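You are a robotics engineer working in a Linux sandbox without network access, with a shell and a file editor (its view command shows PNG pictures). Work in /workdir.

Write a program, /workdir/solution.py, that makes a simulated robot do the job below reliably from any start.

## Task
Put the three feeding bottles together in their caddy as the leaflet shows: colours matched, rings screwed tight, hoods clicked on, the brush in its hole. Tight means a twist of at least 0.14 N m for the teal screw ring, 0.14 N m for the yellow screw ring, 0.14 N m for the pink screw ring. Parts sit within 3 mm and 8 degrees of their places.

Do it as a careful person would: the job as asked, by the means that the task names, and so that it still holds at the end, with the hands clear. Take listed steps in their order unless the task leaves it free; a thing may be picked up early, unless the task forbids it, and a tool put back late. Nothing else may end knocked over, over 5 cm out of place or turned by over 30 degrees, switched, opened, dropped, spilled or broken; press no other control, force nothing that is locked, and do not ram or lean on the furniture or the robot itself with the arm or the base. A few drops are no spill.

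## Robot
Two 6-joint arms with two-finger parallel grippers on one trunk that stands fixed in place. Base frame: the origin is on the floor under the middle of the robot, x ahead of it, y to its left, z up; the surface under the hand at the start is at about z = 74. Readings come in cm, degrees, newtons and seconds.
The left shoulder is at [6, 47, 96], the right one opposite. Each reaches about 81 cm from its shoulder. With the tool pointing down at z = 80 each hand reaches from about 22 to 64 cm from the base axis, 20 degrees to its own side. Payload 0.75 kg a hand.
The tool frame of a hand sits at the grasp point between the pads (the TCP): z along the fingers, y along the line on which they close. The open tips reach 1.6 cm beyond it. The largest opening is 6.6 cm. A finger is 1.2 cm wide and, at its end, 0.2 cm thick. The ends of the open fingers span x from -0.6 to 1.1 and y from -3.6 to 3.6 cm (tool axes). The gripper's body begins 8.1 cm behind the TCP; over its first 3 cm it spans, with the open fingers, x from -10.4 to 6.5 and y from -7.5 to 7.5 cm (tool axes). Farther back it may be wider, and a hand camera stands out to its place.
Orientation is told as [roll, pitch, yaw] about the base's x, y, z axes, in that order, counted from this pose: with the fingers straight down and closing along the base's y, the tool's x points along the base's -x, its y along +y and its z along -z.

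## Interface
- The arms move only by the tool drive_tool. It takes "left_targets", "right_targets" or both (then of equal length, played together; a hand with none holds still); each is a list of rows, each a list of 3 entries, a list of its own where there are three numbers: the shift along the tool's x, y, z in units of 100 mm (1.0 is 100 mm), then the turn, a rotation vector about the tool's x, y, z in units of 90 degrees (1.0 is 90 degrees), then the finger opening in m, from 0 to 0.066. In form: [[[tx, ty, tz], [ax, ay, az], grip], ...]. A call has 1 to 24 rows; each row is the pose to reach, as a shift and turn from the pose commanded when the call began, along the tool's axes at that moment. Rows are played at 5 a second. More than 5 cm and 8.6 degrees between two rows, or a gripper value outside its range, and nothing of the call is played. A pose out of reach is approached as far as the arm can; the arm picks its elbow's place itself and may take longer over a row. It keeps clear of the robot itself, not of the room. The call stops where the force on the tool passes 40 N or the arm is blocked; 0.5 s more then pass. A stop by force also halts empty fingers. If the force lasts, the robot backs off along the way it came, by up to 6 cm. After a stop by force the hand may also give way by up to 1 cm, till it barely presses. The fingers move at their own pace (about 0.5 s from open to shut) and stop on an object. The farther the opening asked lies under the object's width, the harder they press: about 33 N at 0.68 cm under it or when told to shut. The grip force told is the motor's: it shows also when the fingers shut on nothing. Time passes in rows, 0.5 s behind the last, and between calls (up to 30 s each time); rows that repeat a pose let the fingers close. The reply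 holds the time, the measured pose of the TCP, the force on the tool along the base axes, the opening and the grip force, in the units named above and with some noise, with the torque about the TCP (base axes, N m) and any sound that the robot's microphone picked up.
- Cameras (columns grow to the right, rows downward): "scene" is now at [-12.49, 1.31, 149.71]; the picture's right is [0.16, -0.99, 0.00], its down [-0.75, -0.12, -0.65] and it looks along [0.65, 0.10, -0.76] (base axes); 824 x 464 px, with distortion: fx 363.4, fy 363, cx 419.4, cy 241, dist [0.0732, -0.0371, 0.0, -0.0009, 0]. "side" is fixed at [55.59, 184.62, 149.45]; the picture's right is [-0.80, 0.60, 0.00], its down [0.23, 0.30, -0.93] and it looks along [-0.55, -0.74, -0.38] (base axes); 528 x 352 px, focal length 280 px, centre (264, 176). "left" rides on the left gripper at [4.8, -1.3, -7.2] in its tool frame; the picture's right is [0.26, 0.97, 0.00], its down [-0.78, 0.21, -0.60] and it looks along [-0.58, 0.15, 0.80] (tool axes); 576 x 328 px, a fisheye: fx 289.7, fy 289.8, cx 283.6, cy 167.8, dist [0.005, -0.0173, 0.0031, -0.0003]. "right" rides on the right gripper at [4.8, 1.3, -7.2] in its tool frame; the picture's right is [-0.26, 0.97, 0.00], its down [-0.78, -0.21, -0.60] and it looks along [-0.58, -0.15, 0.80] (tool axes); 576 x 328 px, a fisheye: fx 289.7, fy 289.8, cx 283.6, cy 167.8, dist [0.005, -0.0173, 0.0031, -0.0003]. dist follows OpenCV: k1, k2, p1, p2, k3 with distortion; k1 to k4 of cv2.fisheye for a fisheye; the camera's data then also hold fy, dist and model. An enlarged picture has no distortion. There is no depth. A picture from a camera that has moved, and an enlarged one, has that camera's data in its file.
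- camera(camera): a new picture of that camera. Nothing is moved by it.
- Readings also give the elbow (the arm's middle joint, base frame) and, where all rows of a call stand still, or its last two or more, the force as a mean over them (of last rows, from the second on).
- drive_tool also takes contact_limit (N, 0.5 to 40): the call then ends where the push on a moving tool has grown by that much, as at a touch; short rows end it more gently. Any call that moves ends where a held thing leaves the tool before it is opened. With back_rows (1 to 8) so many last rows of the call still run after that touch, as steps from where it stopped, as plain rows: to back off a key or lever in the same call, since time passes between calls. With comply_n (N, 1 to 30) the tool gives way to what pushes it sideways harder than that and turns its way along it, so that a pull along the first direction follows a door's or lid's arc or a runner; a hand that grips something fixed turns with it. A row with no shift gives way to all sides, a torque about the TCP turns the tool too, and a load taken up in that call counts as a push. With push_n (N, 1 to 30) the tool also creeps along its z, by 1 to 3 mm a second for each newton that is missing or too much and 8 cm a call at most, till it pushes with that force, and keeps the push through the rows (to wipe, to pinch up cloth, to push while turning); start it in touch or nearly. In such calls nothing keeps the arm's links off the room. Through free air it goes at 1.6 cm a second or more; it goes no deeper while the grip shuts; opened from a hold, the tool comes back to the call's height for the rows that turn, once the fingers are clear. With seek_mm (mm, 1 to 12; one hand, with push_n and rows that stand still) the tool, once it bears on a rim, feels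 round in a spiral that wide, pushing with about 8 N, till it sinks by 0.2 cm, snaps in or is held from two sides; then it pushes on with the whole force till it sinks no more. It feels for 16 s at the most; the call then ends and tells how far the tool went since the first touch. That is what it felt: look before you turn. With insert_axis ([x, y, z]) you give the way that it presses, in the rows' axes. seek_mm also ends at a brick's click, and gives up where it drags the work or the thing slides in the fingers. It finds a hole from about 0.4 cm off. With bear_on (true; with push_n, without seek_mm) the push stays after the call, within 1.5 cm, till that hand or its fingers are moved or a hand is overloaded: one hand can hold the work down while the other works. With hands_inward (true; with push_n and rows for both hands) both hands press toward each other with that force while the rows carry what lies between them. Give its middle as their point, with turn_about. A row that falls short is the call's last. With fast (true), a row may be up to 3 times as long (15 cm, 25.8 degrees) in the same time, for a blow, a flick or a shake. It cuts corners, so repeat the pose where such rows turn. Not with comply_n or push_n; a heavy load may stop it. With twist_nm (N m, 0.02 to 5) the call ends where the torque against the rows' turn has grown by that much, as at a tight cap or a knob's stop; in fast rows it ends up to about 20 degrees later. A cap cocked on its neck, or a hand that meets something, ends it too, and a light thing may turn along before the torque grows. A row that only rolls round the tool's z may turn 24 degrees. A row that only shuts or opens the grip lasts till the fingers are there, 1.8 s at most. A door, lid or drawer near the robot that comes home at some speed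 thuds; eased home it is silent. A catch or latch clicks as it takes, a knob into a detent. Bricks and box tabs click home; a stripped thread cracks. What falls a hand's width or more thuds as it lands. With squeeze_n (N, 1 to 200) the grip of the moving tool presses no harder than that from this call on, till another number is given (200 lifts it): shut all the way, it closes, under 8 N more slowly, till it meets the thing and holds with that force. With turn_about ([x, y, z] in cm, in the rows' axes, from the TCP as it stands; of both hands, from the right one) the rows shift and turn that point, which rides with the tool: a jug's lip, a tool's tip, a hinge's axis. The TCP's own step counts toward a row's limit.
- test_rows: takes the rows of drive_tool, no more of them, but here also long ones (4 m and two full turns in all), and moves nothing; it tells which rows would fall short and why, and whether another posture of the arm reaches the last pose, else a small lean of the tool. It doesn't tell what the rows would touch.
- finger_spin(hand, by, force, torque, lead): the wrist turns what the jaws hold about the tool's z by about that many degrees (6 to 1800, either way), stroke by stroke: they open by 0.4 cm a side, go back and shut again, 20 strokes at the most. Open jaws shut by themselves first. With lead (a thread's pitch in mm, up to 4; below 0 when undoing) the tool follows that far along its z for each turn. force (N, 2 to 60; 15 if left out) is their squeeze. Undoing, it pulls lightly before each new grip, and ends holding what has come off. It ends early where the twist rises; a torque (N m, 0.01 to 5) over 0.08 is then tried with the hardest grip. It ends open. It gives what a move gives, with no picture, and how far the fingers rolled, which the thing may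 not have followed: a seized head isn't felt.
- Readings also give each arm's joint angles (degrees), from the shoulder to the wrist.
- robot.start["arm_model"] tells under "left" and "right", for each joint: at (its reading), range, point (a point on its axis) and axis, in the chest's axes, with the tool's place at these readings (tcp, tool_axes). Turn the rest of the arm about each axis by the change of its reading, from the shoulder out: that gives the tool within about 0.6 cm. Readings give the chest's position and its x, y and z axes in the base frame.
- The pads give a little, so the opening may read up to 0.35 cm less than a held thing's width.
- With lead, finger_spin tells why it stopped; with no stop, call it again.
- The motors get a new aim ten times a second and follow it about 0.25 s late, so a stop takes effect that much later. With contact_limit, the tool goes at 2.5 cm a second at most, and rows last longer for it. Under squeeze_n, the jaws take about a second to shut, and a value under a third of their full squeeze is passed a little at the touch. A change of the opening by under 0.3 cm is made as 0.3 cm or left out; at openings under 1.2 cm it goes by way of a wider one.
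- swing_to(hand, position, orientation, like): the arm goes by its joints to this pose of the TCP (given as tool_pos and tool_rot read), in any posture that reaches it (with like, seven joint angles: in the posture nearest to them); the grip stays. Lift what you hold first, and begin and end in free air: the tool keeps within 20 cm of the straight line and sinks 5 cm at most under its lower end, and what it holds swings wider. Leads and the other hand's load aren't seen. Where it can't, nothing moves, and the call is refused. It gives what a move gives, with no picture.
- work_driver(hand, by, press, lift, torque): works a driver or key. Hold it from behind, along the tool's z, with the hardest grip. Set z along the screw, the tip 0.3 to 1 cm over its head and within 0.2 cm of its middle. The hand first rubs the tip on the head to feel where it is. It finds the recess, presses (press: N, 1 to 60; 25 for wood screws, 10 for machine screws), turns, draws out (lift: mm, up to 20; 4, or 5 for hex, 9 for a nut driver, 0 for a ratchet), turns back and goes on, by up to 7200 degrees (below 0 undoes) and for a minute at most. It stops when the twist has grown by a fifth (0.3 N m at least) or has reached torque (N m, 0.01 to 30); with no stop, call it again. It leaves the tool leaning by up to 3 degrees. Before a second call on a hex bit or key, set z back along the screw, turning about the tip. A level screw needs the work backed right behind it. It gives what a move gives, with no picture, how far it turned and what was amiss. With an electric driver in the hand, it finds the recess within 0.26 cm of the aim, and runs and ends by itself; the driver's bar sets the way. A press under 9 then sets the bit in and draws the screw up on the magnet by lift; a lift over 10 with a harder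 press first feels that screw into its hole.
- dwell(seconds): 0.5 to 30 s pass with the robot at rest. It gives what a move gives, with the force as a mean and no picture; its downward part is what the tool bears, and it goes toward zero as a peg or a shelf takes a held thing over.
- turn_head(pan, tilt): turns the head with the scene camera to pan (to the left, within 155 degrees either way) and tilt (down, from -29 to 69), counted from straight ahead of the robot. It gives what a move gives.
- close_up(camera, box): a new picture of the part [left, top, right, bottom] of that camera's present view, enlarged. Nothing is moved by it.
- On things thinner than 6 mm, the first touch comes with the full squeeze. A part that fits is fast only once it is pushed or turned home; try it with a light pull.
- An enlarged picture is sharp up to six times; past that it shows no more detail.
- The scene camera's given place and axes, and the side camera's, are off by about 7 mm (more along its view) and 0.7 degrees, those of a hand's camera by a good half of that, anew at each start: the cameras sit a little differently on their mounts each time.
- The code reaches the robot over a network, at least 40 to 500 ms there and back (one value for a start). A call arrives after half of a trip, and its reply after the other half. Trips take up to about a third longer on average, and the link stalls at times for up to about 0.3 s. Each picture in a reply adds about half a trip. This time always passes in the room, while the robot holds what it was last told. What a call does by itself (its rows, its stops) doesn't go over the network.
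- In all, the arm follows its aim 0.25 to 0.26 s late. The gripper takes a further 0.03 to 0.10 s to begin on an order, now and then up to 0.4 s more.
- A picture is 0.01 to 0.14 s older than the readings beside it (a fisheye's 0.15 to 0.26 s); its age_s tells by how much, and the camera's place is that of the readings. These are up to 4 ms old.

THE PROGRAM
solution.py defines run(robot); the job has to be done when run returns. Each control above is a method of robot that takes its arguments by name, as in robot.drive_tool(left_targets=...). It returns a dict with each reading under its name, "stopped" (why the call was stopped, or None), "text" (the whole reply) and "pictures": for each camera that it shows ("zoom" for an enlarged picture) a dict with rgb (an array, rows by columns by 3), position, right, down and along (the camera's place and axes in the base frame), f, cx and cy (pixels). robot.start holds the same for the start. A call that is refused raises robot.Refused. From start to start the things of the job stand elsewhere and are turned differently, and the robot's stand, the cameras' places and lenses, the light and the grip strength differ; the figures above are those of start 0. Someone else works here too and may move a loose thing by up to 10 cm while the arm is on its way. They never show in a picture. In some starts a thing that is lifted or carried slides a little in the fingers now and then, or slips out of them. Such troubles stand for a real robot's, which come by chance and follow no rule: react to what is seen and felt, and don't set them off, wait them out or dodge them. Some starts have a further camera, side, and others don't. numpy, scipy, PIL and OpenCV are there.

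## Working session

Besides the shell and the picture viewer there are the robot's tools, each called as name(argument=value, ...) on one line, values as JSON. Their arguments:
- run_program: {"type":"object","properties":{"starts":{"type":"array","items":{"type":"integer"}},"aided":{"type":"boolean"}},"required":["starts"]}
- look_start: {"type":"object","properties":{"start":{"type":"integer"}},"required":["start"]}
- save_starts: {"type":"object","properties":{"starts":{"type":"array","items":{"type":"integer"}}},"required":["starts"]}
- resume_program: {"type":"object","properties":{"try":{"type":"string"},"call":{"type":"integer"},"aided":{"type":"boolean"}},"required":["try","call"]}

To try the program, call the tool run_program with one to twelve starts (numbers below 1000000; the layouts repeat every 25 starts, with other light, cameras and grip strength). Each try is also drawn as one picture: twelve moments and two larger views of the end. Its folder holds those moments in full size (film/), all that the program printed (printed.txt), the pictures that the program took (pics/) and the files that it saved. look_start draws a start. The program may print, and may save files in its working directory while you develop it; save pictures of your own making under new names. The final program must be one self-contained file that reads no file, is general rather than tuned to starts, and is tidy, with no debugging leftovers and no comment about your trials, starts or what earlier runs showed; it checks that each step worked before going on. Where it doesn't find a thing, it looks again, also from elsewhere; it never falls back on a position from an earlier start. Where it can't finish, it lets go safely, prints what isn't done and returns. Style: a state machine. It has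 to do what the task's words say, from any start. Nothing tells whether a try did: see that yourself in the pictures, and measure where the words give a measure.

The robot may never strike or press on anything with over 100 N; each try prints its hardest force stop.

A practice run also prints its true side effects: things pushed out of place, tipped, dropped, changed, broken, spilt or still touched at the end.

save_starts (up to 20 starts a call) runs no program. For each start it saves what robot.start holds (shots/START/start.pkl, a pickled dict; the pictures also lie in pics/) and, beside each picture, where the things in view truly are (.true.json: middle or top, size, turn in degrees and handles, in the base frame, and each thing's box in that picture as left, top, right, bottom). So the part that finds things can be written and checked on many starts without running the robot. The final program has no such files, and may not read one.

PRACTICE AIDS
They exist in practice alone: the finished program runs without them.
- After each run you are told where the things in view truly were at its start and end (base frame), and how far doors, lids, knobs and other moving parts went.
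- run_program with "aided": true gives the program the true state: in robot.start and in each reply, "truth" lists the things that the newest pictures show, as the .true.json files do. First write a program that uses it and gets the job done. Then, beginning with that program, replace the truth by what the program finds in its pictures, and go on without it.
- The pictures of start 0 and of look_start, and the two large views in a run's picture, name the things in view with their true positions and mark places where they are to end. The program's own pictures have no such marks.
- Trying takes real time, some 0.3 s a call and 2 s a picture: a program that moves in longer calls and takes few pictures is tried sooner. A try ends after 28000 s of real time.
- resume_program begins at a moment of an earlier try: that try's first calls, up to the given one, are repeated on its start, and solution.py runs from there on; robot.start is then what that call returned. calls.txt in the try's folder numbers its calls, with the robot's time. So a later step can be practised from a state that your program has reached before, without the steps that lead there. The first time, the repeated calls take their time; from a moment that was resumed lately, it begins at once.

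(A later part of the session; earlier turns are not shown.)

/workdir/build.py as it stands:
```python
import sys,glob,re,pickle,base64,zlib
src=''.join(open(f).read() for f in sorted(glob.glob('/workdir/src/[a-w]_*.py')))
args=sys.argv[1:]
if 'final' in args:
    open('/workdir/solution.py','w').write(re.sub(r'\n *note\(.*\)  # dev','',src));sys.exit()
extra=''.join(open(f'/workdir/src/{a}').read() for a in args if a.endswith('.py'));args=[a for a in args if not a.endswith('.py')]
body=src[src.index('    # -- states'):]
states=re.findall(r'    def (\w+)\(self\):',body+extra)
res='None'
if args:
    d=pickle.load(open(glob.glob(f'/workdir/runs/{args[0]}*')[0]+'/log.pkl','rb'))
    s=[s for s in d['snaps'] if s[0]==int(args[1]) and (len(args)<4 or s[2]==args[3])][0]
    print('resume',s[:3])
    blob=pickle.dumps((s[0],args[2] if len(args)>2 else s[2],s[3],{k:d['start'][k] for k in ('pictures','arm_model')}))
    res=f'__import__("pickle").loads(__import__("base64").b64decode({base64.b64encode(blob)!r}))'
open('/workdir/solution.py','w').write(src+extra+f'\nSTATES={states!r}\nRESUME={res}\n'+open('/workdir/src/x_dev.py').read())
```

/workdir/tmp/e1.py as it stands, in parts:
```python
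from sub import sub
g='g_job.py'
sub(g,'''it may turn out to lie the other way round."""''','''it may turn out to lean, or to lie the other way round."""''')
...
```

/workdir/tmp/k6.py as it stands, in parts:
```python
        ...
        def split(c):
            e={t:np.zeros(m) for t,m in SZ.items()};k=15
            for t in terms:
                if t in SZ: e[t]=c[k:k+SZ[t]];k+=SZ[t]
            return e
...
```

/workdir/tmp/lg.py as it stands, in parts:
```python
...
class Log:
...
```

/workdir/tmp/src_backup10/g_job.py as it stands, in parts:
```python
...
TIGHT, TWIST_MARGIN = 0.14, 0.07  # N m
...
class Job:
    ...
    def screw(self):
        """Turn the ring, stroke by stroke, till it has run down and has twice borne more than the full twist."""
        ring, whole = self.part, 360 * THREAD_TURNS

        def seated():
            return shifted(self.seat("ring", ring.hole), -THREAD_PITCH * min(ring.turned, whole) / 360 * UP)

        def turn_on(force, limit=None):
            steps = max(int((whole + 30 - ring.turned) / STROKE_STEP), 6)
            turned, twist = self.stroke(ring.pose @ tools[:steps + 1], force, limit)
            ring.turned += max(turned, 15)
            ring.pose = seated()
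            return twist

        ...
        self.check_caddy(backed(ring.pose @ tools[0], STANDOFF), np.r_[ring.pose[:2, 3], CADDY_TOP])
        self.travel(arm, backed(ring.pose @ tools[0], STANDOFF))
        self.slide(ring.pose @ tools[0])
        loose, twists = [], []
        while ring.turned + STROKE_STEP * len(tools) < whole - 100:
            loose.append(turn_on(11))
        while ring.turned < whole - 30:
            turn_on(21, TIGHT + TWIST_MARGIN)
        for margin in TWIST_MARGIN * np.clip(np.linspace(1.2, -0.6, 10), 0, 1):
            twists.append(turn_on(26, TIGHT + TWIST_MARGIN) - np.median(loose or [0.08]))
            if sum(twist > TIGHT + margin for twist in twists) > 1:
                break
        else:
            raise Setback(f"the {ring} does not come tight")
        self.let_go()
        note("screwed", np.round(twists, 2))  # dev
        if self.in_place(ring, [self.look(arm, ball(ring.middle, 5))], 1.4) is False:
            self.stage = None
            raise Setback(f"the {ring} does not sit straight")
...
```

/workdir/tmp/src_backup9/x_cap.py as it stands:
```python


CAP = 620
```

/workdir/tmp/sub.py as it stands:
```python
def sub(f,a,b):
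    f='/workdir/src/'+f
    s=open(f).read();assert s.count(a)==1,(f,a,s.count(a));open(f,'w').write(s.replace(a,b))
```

```bash
cd /workdir/tmp; export OMP_NUM_THREADS=1 OPENBLAS_NUM_THREADS=1; cat lg.py; sed -n 1,90p ../src/d_parts.py
```

```text
from ld import *
import re,os,zlib,io
_dev=open('/workdir/src/x_dev.py').read()
exec(_dev[_dev.index('class Pk'):_dev.index('View.__getstate__')])
class Tap: pass
class Log:
    def __init__(s,run,st):
        s.dir=sorted(glob.glob(f'/workdir/runs/{int(run):03d}_start{st}')+glob.glob(f'/workdir/runs/{int(run):03d}_start{st}_*'))[0];s.d=pickle.load(open(s.dir+'/log.pkl','rb'));s.st=st
        s.robot=Rb();s.robot.start=s.d['start'];s.calls={c[0]:c for c in s.d['log']}
        s.files=dict(zip(list(s.d['views'])[::-1],sorted(glob.glob(s.dir+'/pics/*_zoom.png'),key=lambda f:-int(os.path.basename(f).split('_')[0]))))
    def job(s,n=None,name=None):
        global TAP;TAP=s.robot
        sn=[x for x in s.d['snaps'] if (n is None or x[0]<=n) and (name is None or x[2]==name)][-1]
        return Uk(io.BytesIO(zlib.decompress(sn[3]))).load()
    def view(s,n,job,own=False):
        e=s.d['views'][n];v=View.__new__(View);v.arm=job.arms[HANDS.index(e['hand'])];v.lens=e['lens'];v.q=e['q'];v.gap=e['gap'];v.outlines={};v.tints={};v.number=n
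        v.rgb=cv2.imread(s.files[n])[:,:,::-1].copy()
        if own: v.arm.calibration=e['cal']
        v.update();return v
    def views(s,a,b,job): return [s.view(n,job) for n in s.d['views'] if a<n<=b]
    def span(s,name,k=0):
        S=s.d['snaps'];i=[i for i,x in enumerate(S) if x[2]==name][k];return S[i][0],S[i+1][0]
def brief(sc,T,tol=.6,atol=8):
    b=[t for k,c,t in T if k=='brush'][0]['centre'];off=sc.caddy[:3,3]-[b[0]+15,b[1]+14.8,78];out=[]
    for p in sc.parts:
        if p.pose is None: out.append(f'{p}: LOST');continue
        t=min([t for k,cc,t in T if k==p.kind and cc==p.paint],key=lambda t:norm(t['centre']-cen(p)))
        e=cen(p)-t['centre']-off;a=angle(p.pose[:3,2],UP)
        if norm(e)>tol or abs(a-t['tilt'])>atol: out.append(f"{p}: {e.round(1)} {a:.0f}/{t['tilt']}")
    return f'off {off[:2]} '+'; '.join(out)
def things(r,kind=None,paint=None):
    return [t for t in r.get('truth',[]) if t['name'].split()[-1] in ('bottle','tube','teat','ring','hood','brush') and (kind is None or kind_of(t['name'])[0]==kind) and (paint is None or kind_of(t['name'])[1]==paint)]
def nearest(r,kind,paint,p):
    T=things(r,kind,paint); return min(T,key=lambda t:norm(t['centre']-p)) if T else None
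def offset(L):
    j=L.job(name='choose');b=[t for c in L.d['log'][:150] for t in things(c[3],'brush')][0]['centre']
    return np.array([b[0]+15,b[1]+14.8,78])-j.scene.frame[:3,3]
def noted(L,key):
    for line in L.d['notes']:
        w=line.split('] ',1)[1]
        if w.startswith(key): yield int(line[1:].split()[0]),w


# ---------------------------------------------------------------- the parts

class Shape:
    """A solid of revolution about z, given by its outline of (radius, height) points."""

    STEP, FLOOR = 0.05, -8.0

    def __init__(self, outline):
        self.outline = a = np.array(outline, float)
        self.width = a[:, 0].max()
        self.centre = np.array([0, 0, (a[:, 1].min() + a[:, 1].max()) / 2])
        self.radius = norm(a - self.centre[1:]).max()
        grid = np.stack(np.meshgrid(np.arange(0, 11, self.STEP), np.arange(self.FLOOR, 20, self.STEP)), -1)
        least, inside = np.full(grid.shape[:2], np.inf), np.zeros(grid.shape[:2], bool)
        for p, q in zip(a, np.roll(a, -1, 0)):
            if p[0] > 0 or q[0] > 0:
                share = np.clip((grid - p) @ (q - p) / ((q - p) @ (q - p)), 0, 1)
                least = np.minimum(least, norm(grid - p - share[..., None] * (q - p)))
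            if p[1] != q[1]:
                share = (grid[..., 1] + 1e-6 - p[1]) / (q[1] - p[1])
                inside ^= (share >= 0) & (share < 1) & (grid[..., 0] < p[0] + share * (q[0] - p[0]))
        self.table = np.where(inside, -least, least).astype(np.float32)

    def distance(self, points):
        """Signed distance of points in the shape's own axes."""
        at = [(points[..., 2] - self.FLOOR) / self.STEP, np.hypot(points[..., 0], points[..., 1]) / self.STEP]
        return map_coordinates(self.table, at, order=1, mode="nearest", prefilter=False)

    def graze(self, eyes, rays, step=0.16):
        """How near each ray passes (below zero: through it), where, and the normal there; in own axes."""
        eyes = np.broadcast_to(eyes, rays.shape)
        depth = np.sum((self.centre - eyes) * rays, -1)
        rows = np.arange(len(rays))
        for offsets in (np.arange(-self.radius, self.radius + step, step), np.linspace(-step, step, 9)):
            depths = depth[:, None] + offsets
            d = self.distance(eyes[:, None] + depths[..., None] * rays[:, None])
            depth = depths[rows, d.argmin(1)]
        touch = eyes + depth[:, None] * rays
        across = unit(np.cross(rays, [0.31, 0.52, 0.79]))
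        normal = sum(way * (self.distance(touch + 0.03 * way) - self.distance(touch - 0.03 * way))[:, None] / 0.06
                     for way in (across, np.cross(rays, across)))
        return d.min(1), touch, normal

    def skin(self, spacing):
        """Points spread over the surface."""
        points = []
        for p, q in zip(self.outline, self.outline[1:]):
            for r, z in np.linspace(p, q, int(norm(q - p) / spacing) + 1, endpoint=False):
                count = int(2 * math.pi * r / spacing) + 1
                points.append(about(2, np.arange(count) * 360 / count)[:, :, 0] * r + [0, 0, z])
        return np.vstack(points)


class Sleeve:
    """The coloured cup round a bottle's foot. Only its outside shows; the clear wall bleaches the rest."""

    width, low, high = 2.725, 0.05, 4.62
    centre = np.array([0, 0, (low + high) / 2])
    radius = math.hypot(width, (high - low) / 2)

    def graze(self, eyes, rays, _step=None):
        """As Shape.graze, but solved exactly."""
        eyes = np.broadcast_to(eyes, rays.shape)
        level = np.maximum(norm(rays[:, :2]), 1e-3)
        nearest = eyes - rays * (np.sum(eyes[:, :2] * rays[:, :2], 1) / level ** 2)[:, None]
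        aside = norm(nearest[:, :2])
        chord = rays * (np.sqrt(np.maximum(self.width ** 2 - aside ** 2, 0)) / level)[:, None]
        entry, leaving = nearest - chord, nearest + chord
        by_bottom = (eyes[:, 2] < self.low) & (entry[:, 2] < self.centre[2])
        entry = np.where(by_bottom[:, None], leaving, entry)
        entry[by_bottom, 2] = np.minimum(entry[by_bottom, 2], self.centre[2] - 0.01)
        outward = unit(entry * [1, 1, 0])
        rim = unit(np.cross(rays, np.cross(UP, outward)))
        rim = rim * np.sign(rim[:, 2:] * (entry[:, 2:] - self.centre[2]))
        end = np.where(entry[:, 2] > self.centre[2], self.high, self.low)
        over = (entry[:, 2] - end) * rim[:, 2]
        at_rim = (over > aside - self.width)[:, None]
        return (np.maximum(over, aside - self.width),
                np.where(at_rim, self.width * outward + end[:, None] * UP, nearest),
                np.where(at_rim, rim, unit(nearest * [1, 1, 0])))


OUTLINES = {
    "bottle": [(0, 0), (2.5, 0), (2.7, 0.2), (2.7, 8.2), (2.1, 9.3), (2.1, 10.8), (1.7, 10.8), (1.7, 9.2),
               (2.4, 8.0), (2.4, 0.3), (0, 0.3)],
    "vent": [(0, 0), (0.3, 0), (0.4, 0.12), (0.4, 5.4), (1.45, 5.4), (1.65, 5.7), (1.65, 6.2), (2.0, 6.2),
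             (2.0, 6.5), (1.06, 6.5), (1.06, 7.28), (0.9, 7.5), (0, 7.5)],
    "teat": [(0, 0), (2.02, 0), (2.02, 0.3), (1.5, 0.33), (1.515, 1.4), (1.43, 1.66), (0.66, 2.48), (0.55, 2.69),
```

```bash
cd /workdir/tmp; export OMP_NUM_THREADS=1 OPENBLAS_NUM_THREADS=1; cat > t71.py <<'E'
from lg import *
for run,sts in (('036',range(205,217)),('033',[142,143,144,145,146,147,148,149,150,151,152,154])):
  for st in sts:
    L=Log(run,st)
    for l in L.d['notes']:
        n=int(l[1:].split()[0]);w=l.split('] ',1)[1]
        if w.startswith('screw '): _,hand,slant,roll,_=w.split();S=[]
        m=re.match(r'stroke (\d+) turned ([\d.]+) T ([-\d.]+) from 0 steps (\d+) (.*?) F \[(.*?)\] off \[(.*?)\]',w)
        if m: S.append((int(m[1]),float(m[2]),float(m[3]),m[5]!='None',float(m[6].split(',')[2]),float(m[7].split()[2]),L.calls[n][3][hand+'_grasp_force']))
        if w.startswith('screwed'):
            A=np.array(S,float);base=np.median(A[A[:,0]==11,2]) if (A[:,0]==11).any() else .08;t=A[(A[:,0]>20)&(A[:,1]>640)]
            print(st,hand[0],slant,roll,f'grip {np.median(A[:,6]):.0f} base {base:.2f}',' '.join(('['+str(int(x[0]))+']' if x[0]<26 else '')+('STOP' if x[3] else f'{x[2]-base:.2f}/{x[4]:.0f}/{x[5]:.1f}') for x in t))
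E
python3 t71.py; grep -n "TURNING_HOLDS\b" -B1 -A3 ../src/f_plan.py | head -30; sed -n 90,125p ../src/d_parts.py
```

```text
205 l 30 0 grip 29 base 0.09 [21]0.05/20/-0.6 0.16/18/-1.1 0.18/20/-0.3 0.19/22/0.1 0.18/22/0.2 0.14/21/-0.1
205 r 30 0 grip 29 base 0.11 [21]STOP STOP STOP
205 r 20 0 grip 29 base 0.09 0.14/20/-0.3 0.18/20/-0.0 STOP 0.20/17/-0.8
206 l 20 0 grip 33 base 0.09 STOP STOP
206 l 40 0 grip 33 base 0.08 [21]0.24/23/-0.0 STOP 0.19/23/0.1 STOP
206 r 30 0 grip 33 base 0.12 [21]0.11/24/-0.3 STOP STOP
207 l 20 0 grip 33 base 0.04 STOP 0.28/19/-0.5
207 l 30 0 grip 33 base 0.06 [21]0.12/17/-1.2 0.15/20/-0.3 STOP STOP
207 r 30 0 grip 33 base 0.08 0.06/19/-0.9 STOP STOP
208 l 20 0 grip 33 base 0.09 STOP 0.16/21/0.0 0.19/19/-0.3 0.18/19/-0.1
208 l 40 0 grip 32 base 0.09 [21]STOP STOP STOP
208 r 30 0 grip 33 base 0.08 0.22/20/-0.2 0.21/19/-0.1 STOP
209 l 20 0 grip 33 base 0.11 STOP 0.01/17/-1.0 STOP
209 l 30 0 grip 33 base 0.07 [21]0.25/23/0.2 0.14/21/-0.4 0.19/23/0.0 0.16/22/0.0 0.20/22/-0.2
209 r 30 0 grip 33 base 0.09 STOP 0.05/17/-1.2 0.24/22/0.0
210 l 20 0 grip 33 base 0.09 STOP STOP
210 l 40 0 grip 33 base 0.07 [21]STOP 0.14/23/-0.1 STOP 0.17/22/-0.3 STOP
210 r 30 0 grip 33 base 0.06 0.13/19/-0.4 STOP 0.19/20/-0.1 0.19/22/-0.0
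211 l 40 0 grip 33 base 0.07 [21]0.29/23/-0.2 0.21/18/-1.0 0.22/21/-0.2 0.22/21/0.0
211 l 40 0 grip 33 base 0.04 [21]0.24/22/-0.3 STOP STOP
211 r 40 0 grip 33 base 0.11 STOP STOP
212 l 20 0 grip 28 base 0.09 0.11/20/-0.3 STOP 0.09/21/-0.0 0.15/23/0.3 0.15/23/0.2 0.14/22/0.1 0.17/22/0.1
212 l 30 0 grip 28 base 0.10 [21]0.15/20/-0.5 STOP STOP
212 r 30 0 grip 28 base 0.07 STOP 0.12/23/0.1 0.12/22/-0.0 STOP
213 l 40 0 grip 33 base 0.10 [21]0.12/22/-0.4 STOP STOP
213 r 30 0 grip 33 base 0.08 [21]STOP STOP STOP
213 r 20 0 grip 33 base 0.04 STOP 0.26/21/-0.0
214 l 0 0 grip 33 base 0.03 0.22/22/-0.8 0.24/26/-0.5
214 l 20 0 grip 33 base 0.10 0.12/16/-0.9 0.17/20/-0.2 0.18/20/0.0 STOP STOP
214 l 40 0 grip 33 base 0.10 0.20/20/-0.1 0.17/23/0.2 0.19/22/0.0 0.16/22/-0.1
215 l 20 0 grip 30 base 0.09 STOP STOP
215 l 40 0 grip 30 base 0.13 [21]0.21/23/0.0 0.08/19/-1.1 0.12/22/0.1 0.09/22/-0.1 0.15/21/-0.1 STOP 0.13/23/0.1 0.15/23/-0.0
215 r 30 0 grip 30 base 0.10 [21]0.17/23/-0.1 0.16/20/-0.1 0.21/22/0.0 0.20/22/-0.2
216 l 20 0 grip 33 base 0.10 STOP 0.13/18/-0.3 0.13/19/-0.1 0.16/21/0.0 STOP
216 l 40 0 grip 33 base 0.10 [21]STOP 0.06/20/-0.4 STOP 0.03/18/-1.2 0.10/22/-0.2 STOP
216 r 30 0 grip 33 base 0.11 STOP 0.15/21/-0.1 0.09/17/-1.1 0.22/19/-0.8
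142 l 10 0 grip 33 base 0.08 STOP 0.13/16/-0.7 STOP
142 l 20 0 grip 33 base 0.07 STOP STOP
142 r 40 0 grip 33 base 0.12 [21]STOP 0.14/20/-0.8 STOP STOP
143 l 40 0 grip 32 base 0.08 STOP STOP
143 r 20 0 grip 33 base 0.07 STOP STOP
143 r 0 0 grip 33 base 0.04 STOP 0.17/17/-1.3 0.15/22/-0.8 STOP
144 l 0 0 grip 29 base 0.05 0.17/24/-0.7 0.18/24/-0.3 STOP STOP
144 l 10 0 grip 29 base 0.08 STOP 0.21/21/-0.0 0.26/20/-0.0
144 l 30 0 grip 29 base 0.08 [21]STOP STOP 0.23/24/0.1
145 l 20 0 grip 31 base 0.05 STOP 0.14/18/-0.4 STOP
145 l 40 0 grip 31 base 0.08 [21]0.25/22/-0.2 0.26/23/0.3 STOP
145 r 30 0 grip 30 base 0.08 STOP 0.23/21/-0.5
146 l 10 0 grip 33 base 0.06 0.18/17/-0.4 STOP STOP
146 l 20 0 grip 33 base 0.08 [21]STOP STOP 0.14/23/0.0 0.15/20/-0.0 0.19/23/0.1
146 r 40 0 grip 33 base 0.12 [21]STOP STOP 0.08/21/-0.7 0.11/24/-0.0 0.16/23/0.1 STOP
147 l 30 0 grip 33 base 0.08 [21]0.18/20/-0.4 0.23/22/0.1 0.23/21/-0.2
147 r 30 0 grip 33 base 0.08 [21]0.27/19/-0.7 STOP 0.18/26/-0.1 STOP
147 r 20 0 grip 33 base 0.08 0.28/18/-0.3 0.18/22/0.1 STOP
148 l 10 0 grip 33 base 0.09 STOP STOP
148 l 30 0 grip 33 base 0.08 [21]0.15/22/0.1 STOP 0.26/23/0.2
148 l 40 0 grip 33 base 0.12 [21]STOP STOP 0.03/28/-0.2 0.15/28/-0.0 STOP
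149 l 20 0 grip 30 base 0.02 0.22/17/-0.6 STOP
149 l 30 0 grip 30 base 0.07 [21]STOP 0.11/20/-0.2 STOP STOP
149 r 30 0 grip 30 base 0.10 0.24/18/-1.1 STOP
150 l 0 0 grip 29 base 0.03 STOP 0.25/19/-1.0
150 l 20 0 grip 29 base 0.09 STOP STOP
150 r 10 0 grip 29 base 0.06 STOP STOP
151 l 20 0 grip 33 base 0.08 STOP STOP
151 l 30 0 grip 33 base 0.09 [21]STOP STOP STOP
151 r 40 0 grip 33 base 0.07 [21]0.17/23/-0.2 STOP 0.12/25/-0.8 STOP
152 l 40 0 grip 33 base 0.08 STOP 0.16/24/-0.1 STOP
152 r 20 0 grip 33 base 0.08 STOP 0.11/20/-0.3 STOP
152 r 0 0 grip 33 base 0.04 STOP STOP
154 l 10 0 grip 33 base 0.07 STOP 0.08/14/-1.1 STOP
154 l 20 0 grip 33 base 0.09 0.15/17/-0.9 STOP 0.15/14/-0.9 0.25/23/0.2
154 r 40 0 grip 33 base 0.11 [21]0.15/18/-1.2 0.18/24/0.2 0.09/24/-0.1 STOP 0.09/22/-0.0 0.09/23/-0.0
74-                      (14, tight_holds(pinches, range(-30, 31, 15), 0.55))] for kind, pinches in PINCHES.items()}
75:TURNING_HOLDS = holds_on(0.35, 2.0, 1.1, 5.16, range(0, 75, 10), 0, play=1.0)
76-PUSHING_HOLDS = holds_on(4.25, 5.0, 0, 0, STEEP, 0, play=0)
77-STROKE_STEP, STROKE_ROWS = 7.5, 16
78-STANDOFF, LIFT = 7.0, 3.0
--
152-        best, most = None, 0
153:        for arm, hold in itertools.product(self.arms, TURNING_HOLDS):
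154-            tools = around @ hold.tool
155-            fine = (self.grasp_cost(arm, hold, tools, ring, ring.pose, -1.5) < 3) & (arm.ease(tools) > 0.5)
156-            fine &= abs(arm.joints_for(tools)[0][:, 4]) > 25
    "teat": [(0, 0), (2.02, 0), (2.02, 0.3), (1.5, 0.33), (1.515, 1.4), (1.43, 1.66), (0.66, 2.48), (0.55, 2.69),
             (0.52, 3.17), (0.6, 3.57), (0.57, 3.75), (0.3, 4.02), (0, 4.02)],
    "ring": [(2.15, 0), (2.52, 0), (2.585, 0.08), (2.59, 1.88), (2.51, 2.02), (2.21, 2.02), (2.21, 2.62),
             (2.13, 2.71), (1.545, 2.72), (1.55, 2.3), (2.0, 2.3), (2.15, 1.9)],
    "hood": [(0, 0), (2.5, 0), (2.565, 0.04), (2.565, 2.96), (2.1, 3.86), (1.88, 4.13), (1.64, 4.24), (0, 4.24)],
    "brush": [(0, 0), (0.45, 0), (0.6, 0.2), (0.6, 6.6), (0.3, 7.5), (0.15, 8.2), (1.0, 8.3), (1.0, 10.2),
              (0.4, 11.8), (0, 11.8)],
}
BODIES = {kind: Shape(outline) for kind, outline in OUTLINES.items()}
SOLID_BOTTLE = Shape(OUTLINES["bottle"][:6] + [(0, 10.8)])
PAINTED = dict(BODIES, bottle=Sleeve(), brush=Shape(OUTLINES["brush"][:5] + [(0, 7.5)]))
OPAQUE = dict(PAINTED, ring=Shape([(0, 0)] + OUTLINES["ring"][1:8] + [(0, 2.72)]))
# A brush stands only in a hole, which hides its foot.
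STANDING_BRUSH = Shape([(0, 2), (0.6, 2)] + OUTLINES["brush"][3:5] + [(0, 7.5)])
RING_MOUTH = OUTLINES["ring"][8]
TEAT_WIDTH, VENT_CAP = 2.96, 2.1
PAINTS = {"bottle": COLOURS, "vent": ["purple"] * 3, "teat": ["tan"] * 3, "ring": COLOURS, "hood": COLOURS,
          "brush": ["orange"]}
SKINS = {kind: shape.skin(0.6) for kind, shape in BODIES.items()}
# The ways in which a part can rest on a level top: the angle of its axis from the vertical.
RESTS = {"bottle": (0, 90), "vent": (75, 0), "teat": (0, 113), "ring": (0, 180, 90), "hood": (0, 180, 90),
         "brush": (0, 88)}


def resting(kind, place, tilt, azimuth=0.0):
    """The pose of a part that rests with its middle over a place on a level top."""
    axes = about(2, azimuth) @ about(1, tilt)
    middle = axes @ BODIES[kind].centre
    return pose(axes, np.asarray(place) - [middle[0], middle[1], (SKINS[kind] @ axes[2]).min()])


def fit_shape(shape, start, eyes, rays, scales, spread=(3, 3, 3, 30, 30, 30)):
    """Move a shape till the rays graze it; spread tells how far it may lie from its start.

    All outlines may lie a pixel or so too far in or out. Gives the pose and the share of the rays that fit."""
    middle = pose(position=shape.centre)
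```

```bash
cd /workdir/tmp; export OMP_NUM_THREADS=1 OPENBLAS_NUM_THREADS=1; python3 - <<'E'
from sub import sub
sub('g_job.py','''        for margin in TWIST_MARGIN * np.clip(np.linspace(1.2, -0.6, 10), 0, 1):
            twists.append(turn_on(26, TIGHT + TWIST_MARGIN) - np.median(loose or [0.08]))
''','''        for count, margin in enumerate(TWIST_MARGIN * np.clip(np.linspace(1.4, -0.4, 10), 0, 1)):
            twists.append(turn_on(min(26 + 2 * count, 31), TIGHT + TWIST_MARGIN) - np.median(loose or [0.08]))
''')
sub('g_job.py','''        """Turn the ring, stroke by stroke, till it has run down and has twice borne more than the full twist."""
''','''        """Turn the ring, stroke by stroke, till it has run down and has twice borne more than the full twist.

        Only the push into the caddy keeps the bottle from turning along, so that grows as the ring comes tight."""
''')
E
grep -h "STATE screw" ../runs/036_start212/notes.txt ../runs/036_start215/notes.txt; cat ../src/x_cap.py; cat ../src/x_dev.py | sed -n 1,82p
```

```text
[581 1175s] STATE screw teal ring
[731 1480s] STATE screw yellow ring
[870 1751s] STATE screw pink ring
[582 1017s] STATE screw teal ring
[680 1183s] STATE screw yellow ring
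[849 1463s] STATE screw pink ring


CAP = 3600


import pickle, time, traceback, base64, zlib, copy
np.set_printoptions(linewidth=200, suppress=True, precision=2)
CAP = globals().get("CAP", 3000)
class Tap:
    def __init__(s, robot, first=0): s._r, s.n, s.start, s.t, s.log, s.truth = robot, first, robot.start, 0, [], {}
    def __getattr__(s, name):
        f = getattr(s._r, name)
        if name == 'Refused': return f
        def call(**kw):
            s.n += 1
            if s.t > CAP: raise KeyboardInterrupt('time cap')
            r = f(**kw)
            s.t = r.get('time', s.t)
            s.log.append((s.n, name, {k: (v if not k.endswith('targets') else len(v)) for k, v in kw.items()}, {k: v for k, v in r.items() if k not in ('pictures',)}))
            return r
        return call
DEV = dict(views={}, snaps=[], notes=[])
_vi = View.__init__
def _view_init(self, arm, picture):
    _vi(self, arm, picture); self.number = arm.robot.n
    DEV['views'][self.number] = dict(hand=arm.name, q=self.q, gap=self.gap, lens=self.lens, cal=arm.calibration.copy(), white=arm.white.copy())
View.__init__ = _view_init
def note(*a):
    DEV['notes'].append(f"[{TAP.n} {TAP.t:.0f}s] " + ' '.join(str(x) for x in a))
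class Pk(pickle.Pickler):
    def persistent_id(s, o):
        if isinstance(o, Tap): return ('robot',)
        if isinstance(o, Shape):
            for k, v in globals().items():
                if v is o: return ('global', k)
        if isinstance(o, Hold):
            for k, v in HOLDS.items():
                if o in v: return ('hold', k, v.index(o))
        if isinstance(o, type) and o.__name__ in ('Sighting', 'Job', 'Arm', 'Scene', 'Planner', 'Part', 'View', 'Hold') : return ('global', o.__name__)
        if isinstance(o, np.ndarray) and o.size > 50000: return ('none',)
class Uk(pickle.Unpickler):
    def persistent_load(s, p):
        return {'robot': lambda: TAP, 'global': lambda: globals()[p[1]], 'hold': lambda: HOLDS[p[1]][p[2]], 'none': lambda: None}[p[0]]()
View.__getstate__ = lambda s: {k: v for k, v in s.__dict__.items() if k in ('arm', 'lens', 'q', 'gap', 'number', 'tool', 'camera', 'eye')}
Arm.__getstate__ = lambda s: {k: (v if k != 'reply' else None) for k, v in s.__dict__.items()}
import io
def snap(job, name):
    b = io.BytesIO(); Pk(b).dump(job); DEV['snaps'].append((TAP.n, TAP.t, name, zlib.compress(b.getvalue())))
def unsnap(b): return Uk(io.BytesIO(zlib.decompress(b))).load()
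def dev_save():
    st = dict(TAP.start); st['pictures'] = {h: dict(st['pictures'][h], rgb=np.zeros((328, 576, 0))) for h in HANDS}
    pickle.dump(dict(DEV, start=st, log=TAP.log), open('log.pkl', 'wb'))
    open('notes.txt', 'w').write('\n'.join(DEV['notes']) + '\n')
def _watch(name):
    f = getattr(Job, name)
    def g(self):
        snap(self, name); note('STATE', name, getattr(self, 'part', '') or '')
        try: return f(self)
        except (Setback, TAP.Refused) as e: note('SETBACK', e); raise
    g.__name__ = name
    setattr(Job, name, g)
import inspect
for _n, _f in list(vars(Job).items()):
    if inspect.isfunction(_f) and _f.__code__.co_argcount == 1 and _n not in ('run',) and _f.__code__.co_firstlineno >= Job.begin.__code__.co_firstlineno * 0 and _n in STATES: _watch(_n)
def run(robot):
    global TAP
    TAP = Tap(robot, RESUME[0] if RESUME else 0); t0 = time.process_time()
    if RESUME:
        TAP.start = dict(robot.start); TAP.start.update(RESUME[3])
        job = unsnap(RESUME[2]); job.begin = getattr(job, RESUME[1])
        for a in job.arms: a.reply = robot.start
        for p in job.scene.parts:
            pass
        job.views = []
    else: job = Job(TAP)
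    try: job.run()
    except BaseException: print(traceback.format_exc()[-1500:])
    finally:
        job.__dict__.pop('begin', None); snap(job, 'end'); dev_save(); print(f'calls {TAP.n} time {TAP.t:.0f} cpu {time.process_time() - t0:.0f} views {len(DEV["views"])} rss {__import__("resource").getrusage(0).ru_maxrss // 1024}')
_send = Arm.send
def _logged(self, aims, **o):
    r = _send(self, aims, **o)
    DEV.setdefault('aims', []).append((TAP.n, self.name, np.array(aims[-1]), self.q.copy(), r))
    return r
Arm.send = _logged
```

```bash
cd /workdir; printf '\n\nCAP = 2030\n' > src/x_cap.py; python3 build.py x_cap.py 036_start212 581 screw
```

```text
resume (581, 1174.8, 'choose')
```

resume_program(try="036_start212", call=581, aided=true)

```text
start 212: the program ran to its end; ended at 2033 s after 421 calls; force stops 1, the hardest at 40 N; side effects: none; picture: runs/037_start212/film.png
truly, at the start (base frame, cm): teal feeding bottle middle [50.4, 28.9, 80.4], turned 25.0 degrees; vent tube middle [35.2, 35.9, 77.7], turned 74.0 degrees; bottle teat middle [42.4, 13.8, 77.0], turned -94.0 degrees; yellow feeding bottle middle [61.9, 26.1, 80.4], turned 72.0 degrees; vent tube middle [34.1, 19.6, 76.3], turned 52.0 degrees; bottle teat middle [30.0, 2.5, 76.6], turned -67.0 degrees; pink feeding bottle middle [37.9, 3.7, 80.4], turned 92.0 degrees; vent tube middle [64.5, 4.3, 75.8], turned -98.0 degrees; bottle teat middle [37.5, 29.8, 77.0], turned 86.0 degrees; teat brush middle [38.5, -13.0, 80.9], turned -90.0 degrees; teal screw ring middle [62.7, -24.2, 76.3], turned -117.0 degrees; teal teat hood middle [41.9, -41.6, 76.1], turned 98.0 degrees; yellow screw ring middle [37.9, -18.5, 76.3], turned 167.0 degrees; yellow teat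 hood middle [39.7, -33.8, 77.1], turned 159.0 degrees; pink screw ring middle [56.7, -39.6, 75.3], turned 59.0 degrees; pink teat hood middle [67.6, -32.2, 76.1], turned 80.0 degrees
truly, at the end (base frame, cm): teal feeding bottle middle [53.5, 10.4, 81.1], turned 122.0 degrees; vent tube middle [53.5, 10.4, 84.0], turned 145.0 degrees; bottle teat middle [53.5, 10.4, 88.8], turned 146.0 degrees; yellow feeding bottle middle [53.5, 1.7, 81.1], turned -62.0 degrees; vent tube middle [53.5, 1.7, 84.0], turned 4.0 degrees; bottle teat middle [53.5, 1.7, 88.8], turned -4.0 degrees; pink feeding bottle middle [53.4, -6.8, 81.1], turned -57.0 degrees; vent tube middle [53.4, -6.8, 84.0], turned -86.0 degrees; bottle teat middle [53.4, -6.8, 88.8], turned 85.0 degrees; teat brush middle [38.5, -13.0, 80.9], turned -90.0 degrees; teal screw ring middle [53.5, 10.4, 86.7], turned 167.0 degrees; teal teat hood middle [53.5, 10.4, 89.4], turned 90.0 degrees; yellow screw ring middle [53.5, 1.7, 86.7], turned -8.0 degrees; yellow teat hood middle [39.7, -33.8, 77.1], turned 159.0 degrees; pink screw ring middle [53.4, -6.8, 86.7], turned 83.0 degrees; pink teat hood middle [67.6, -32.2, 76.1], turned 80.0 degrees
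The teal ring has twice borne a twist of 0.21 N m or more.
The yellow ring has twice borne a twist of 0.21 N m or more.
Setback: the right arm was stopped: stopped in row 4 (right hand): the force on the tool passed its limit at 40 N (the readings are from after the stop); the commanded pose is now the measured one
The pink ring has twice borne a twist of 0.21 N m or more.
Traceback (most recent call last):
  File "solution.py", line 2324, in run
    try: job.run()
         ~~~~~~~^^
  File "solution.py", line 2237, in run
    state = state()
  File "solution.py", line 2306, in g
    try: return f(self)
                ~^^^^^^
  File "solution.py", line 2002, in inspect
    self.travel(arm, aside)
    ~~~~~~~~~~~^^^^^^^^^^^^
  File "solution.py", line 1635, in travel
    self.go(arm, goal)
    ~~~~~~~^^^^^^^^^^^
  File "solution.py", line 1650, in go
    self.drive(arm, path)
    ~~~~~~~~~~^^^^^^^^^^^
  File "solution.py", line 1653, in drive
    stopped = arm.follow(path, **options)
  File "solution.py", line 301, in follow
    return self.send(aims, **options)
           ~~~~~~~~~^^^^^^^^^^^^^^^^^
  File "solution.py", line 2330, in _logged
    r = _send(self, aims, **o)
  File "solution.py", line 281, in send
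    reply = self.robot.drive_tool(**{self.name + "_targets": rows}, **options)
  File "solution.py", line 2264, in call
    if s.t > CAP: raise KeyboardInterrupt('time cap')
                  ^^^^^^^^^^^^^^^^^^^^^^^^^^^^^^^^^^^
KeyboardInterrupt: time cap

calls 1003 time 2033 cpu 16 views 32 rss 174
```

```bash
cd /workdir; grep -h "stroke 2\|stroke 3\|screw\|SETBACK" runs/037_start212/notes.txt | sed 's/: the torque grew.*measured one/ TWIST/' | cut -c1-200
```

```text
[581 0s] STATE screw teal ring
[581 0s] screw left 20 0 17
[633 1286s] stroke 21 turned 600.0 T 0.25 from 0 steps 16 None F [-6.0, 2.7, 19.6] off [-0.21  0.03 -0.52] 
[641 1301s] stroke 26 turned 720.0 T 0.18 from 0 steps 6 None F [8.2, -6.9, 17.8] off [-0.62  0.57 -0.61] 
[650 1317s] stroke 28 turned 765.0 T 0.19 from 0 steps 6 None F [8.8, -7.9, 18.6] off [-0.64  0.64 -0.85] 
[658 1331s] stroke 30 turned 810.0 T 0.05 from 0 steps 3 stopped in row 4 (left hand) TWIST F [4.6, -4.7, -0.6] off [-0.22  0.28  0.3 ] 
[664 1341s] stroke 31 turned 832.5 T 0.01 from 0 steps 3 stopped in row 6 (left hand) TWIST F [5.2, -4.9, -0.3] off [-0.26  0.31  0.33] 
[668 1350s] screwed [0.1  0.11  inf  inf]
[704 1426s] STATE screw yellow ring
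[704 1426s] screw left 30 0 11
[777 1574s] stroke 21 turned 600.0 T 0.08 from 0 steps 10 None F [-6.9, 5.2, 23.4] off [-0.11  0.2  -0.06] 
[785 1592s] stroke 21 turned 675.0 T 0.17 from 0 steps 10 None F [-6.7, 3.0, 21.3] off [-0.08  0.22 -0.32] 
[795 1608s] stroke 26 turned 750.0 T 0.07 from 0 steps 2 stopped in row 3 (left hand) TWIST F [5.8, -6.4, 0.0] off [-0.32  0.58 -0.01] 
[802 1620s] stroke 28 turned 765.0 T 0.3 from 0 steps 6 None F [8.3, -8.7, 21.3] off [-0.49  0.72 -0.49] 
[807 1630s] screwed [ inf 0.22]
[843 1699s] STATE screw pink ring
[843 1699s] screw right 30 0 17
[897 1815s] stroke 21 turned 600.0 T 0.21 from 0 steps 16 None F [-4.5, -8.9, 21.9] off [ 0.02 -0.32 -0.13] 
[906 1833s] stroke 26 turned 720.0 T 0.2 from 0 steps 6 None F [8.3, 5.5, 18.5] off [-0.85 -0.77 -1.13] 
[915 1847s] SETBACK the right arm was stopped: stopped in row 4 (right hand): the force on the tool passed its limit at 40 N (the readings are from after the stop); the commanded pose is now the measu
[925 1870s] STATE screw pink ring
[925 1870s] screw right 20 0 16
[937 1899s] stroke 26 turned 765.0 T 0.24 from 0 steps 6 None F [11.5, 10.1, 21.0] off [-0.24 -0.21 -0.04] 
[944 1912s] stroke 28 turned 810.0 T -0.02 from 0 steps 3 stopped in row 5 (right hand) TWIST F [-1.4, 0.0, -1.6] off [-0.29 -0.18  0.35] 
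[950 1923s] stroke 30 turned 832.5 T -0.03 from 0 steps 3 stopped in row 5 (right hand) TWIST F [-1.8, -1.4, -2.2] off [-0.35 -0.25  0.34] 
[954 1931s] screwed [0.16  inf  inf]
```

```bash
cd /workdir; cp tmp/src_backup10/g_job.py src/g_job.py; printf '\n\nCAP = 3600\n' > src/x_cap.py; diff -rq src tmp/src_backup10; python3 build.py final; wc -l solution.py; awk 'length>120' solution.py | head; grep -n "note(\|# dev" solution.py; python3 -c "import ast;ast.parse(open('solution.py').read())"; python3 -m pyflakes solution.py 2>&1 | head; cp solution.py tmp/final_038.py; sed -n 1,40p solution.py
```

```text
2226 solution.py
175:        self.note(robot.start)
239:    def note(self, reply):
282:            self.note(reply)
340:        self.note(self.robot.swing_to(hand=self.name, position=tool[:3, 3].tolist(),
1747:        arm.note(self.robot.dwell(seconds=0.5))
2169:        self.arm.note(self.robot.dwell(seconds=1.0))
python3.13: No module named pyflakes
"""Puts three feeding bottles together in their caddy, and the brush into its hole.

The arms are first calibrated on the caddy. The parts are found by their colours and outlines in the pictures of
the hand cameras, and fitted in the leaflet's order: bottles, vents, teats, rings, hoods, brush. Job, at the end of
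this file, is the state machine.
"""
import collections
import contextlib
import copy
import functools
import itertools
import math

import cv2
import numpy as np
from scipy.ndimage import map_coordinates
from scipy.spatial.transform import Rotation

# Lengths are in cm and angles in degrees. A pose is a 4 x 4 matrix in the base frame.
UP = np.array([0.0, 0.0, 1.0])
TOOL_DOWN = np.diag([-1.0, 1.0, -1.0])
HANDS = ("left", "right")


# ---------------------------------------------------------------- geometry

def unit(v):
    v = np.asarray(v, float)
    return v / np.maximum(np.linalg.norm(v, axis=-1, keepdims=True), 1e-12)


def norm(v):
    return np.linalg.norm(v, axis=-1)


def angle(a, b):
    return np.degrees(np.arccos(np.clip(np.sum(unit(a) * unit(b), -1), -1, 1)))


def turn(vector):
```

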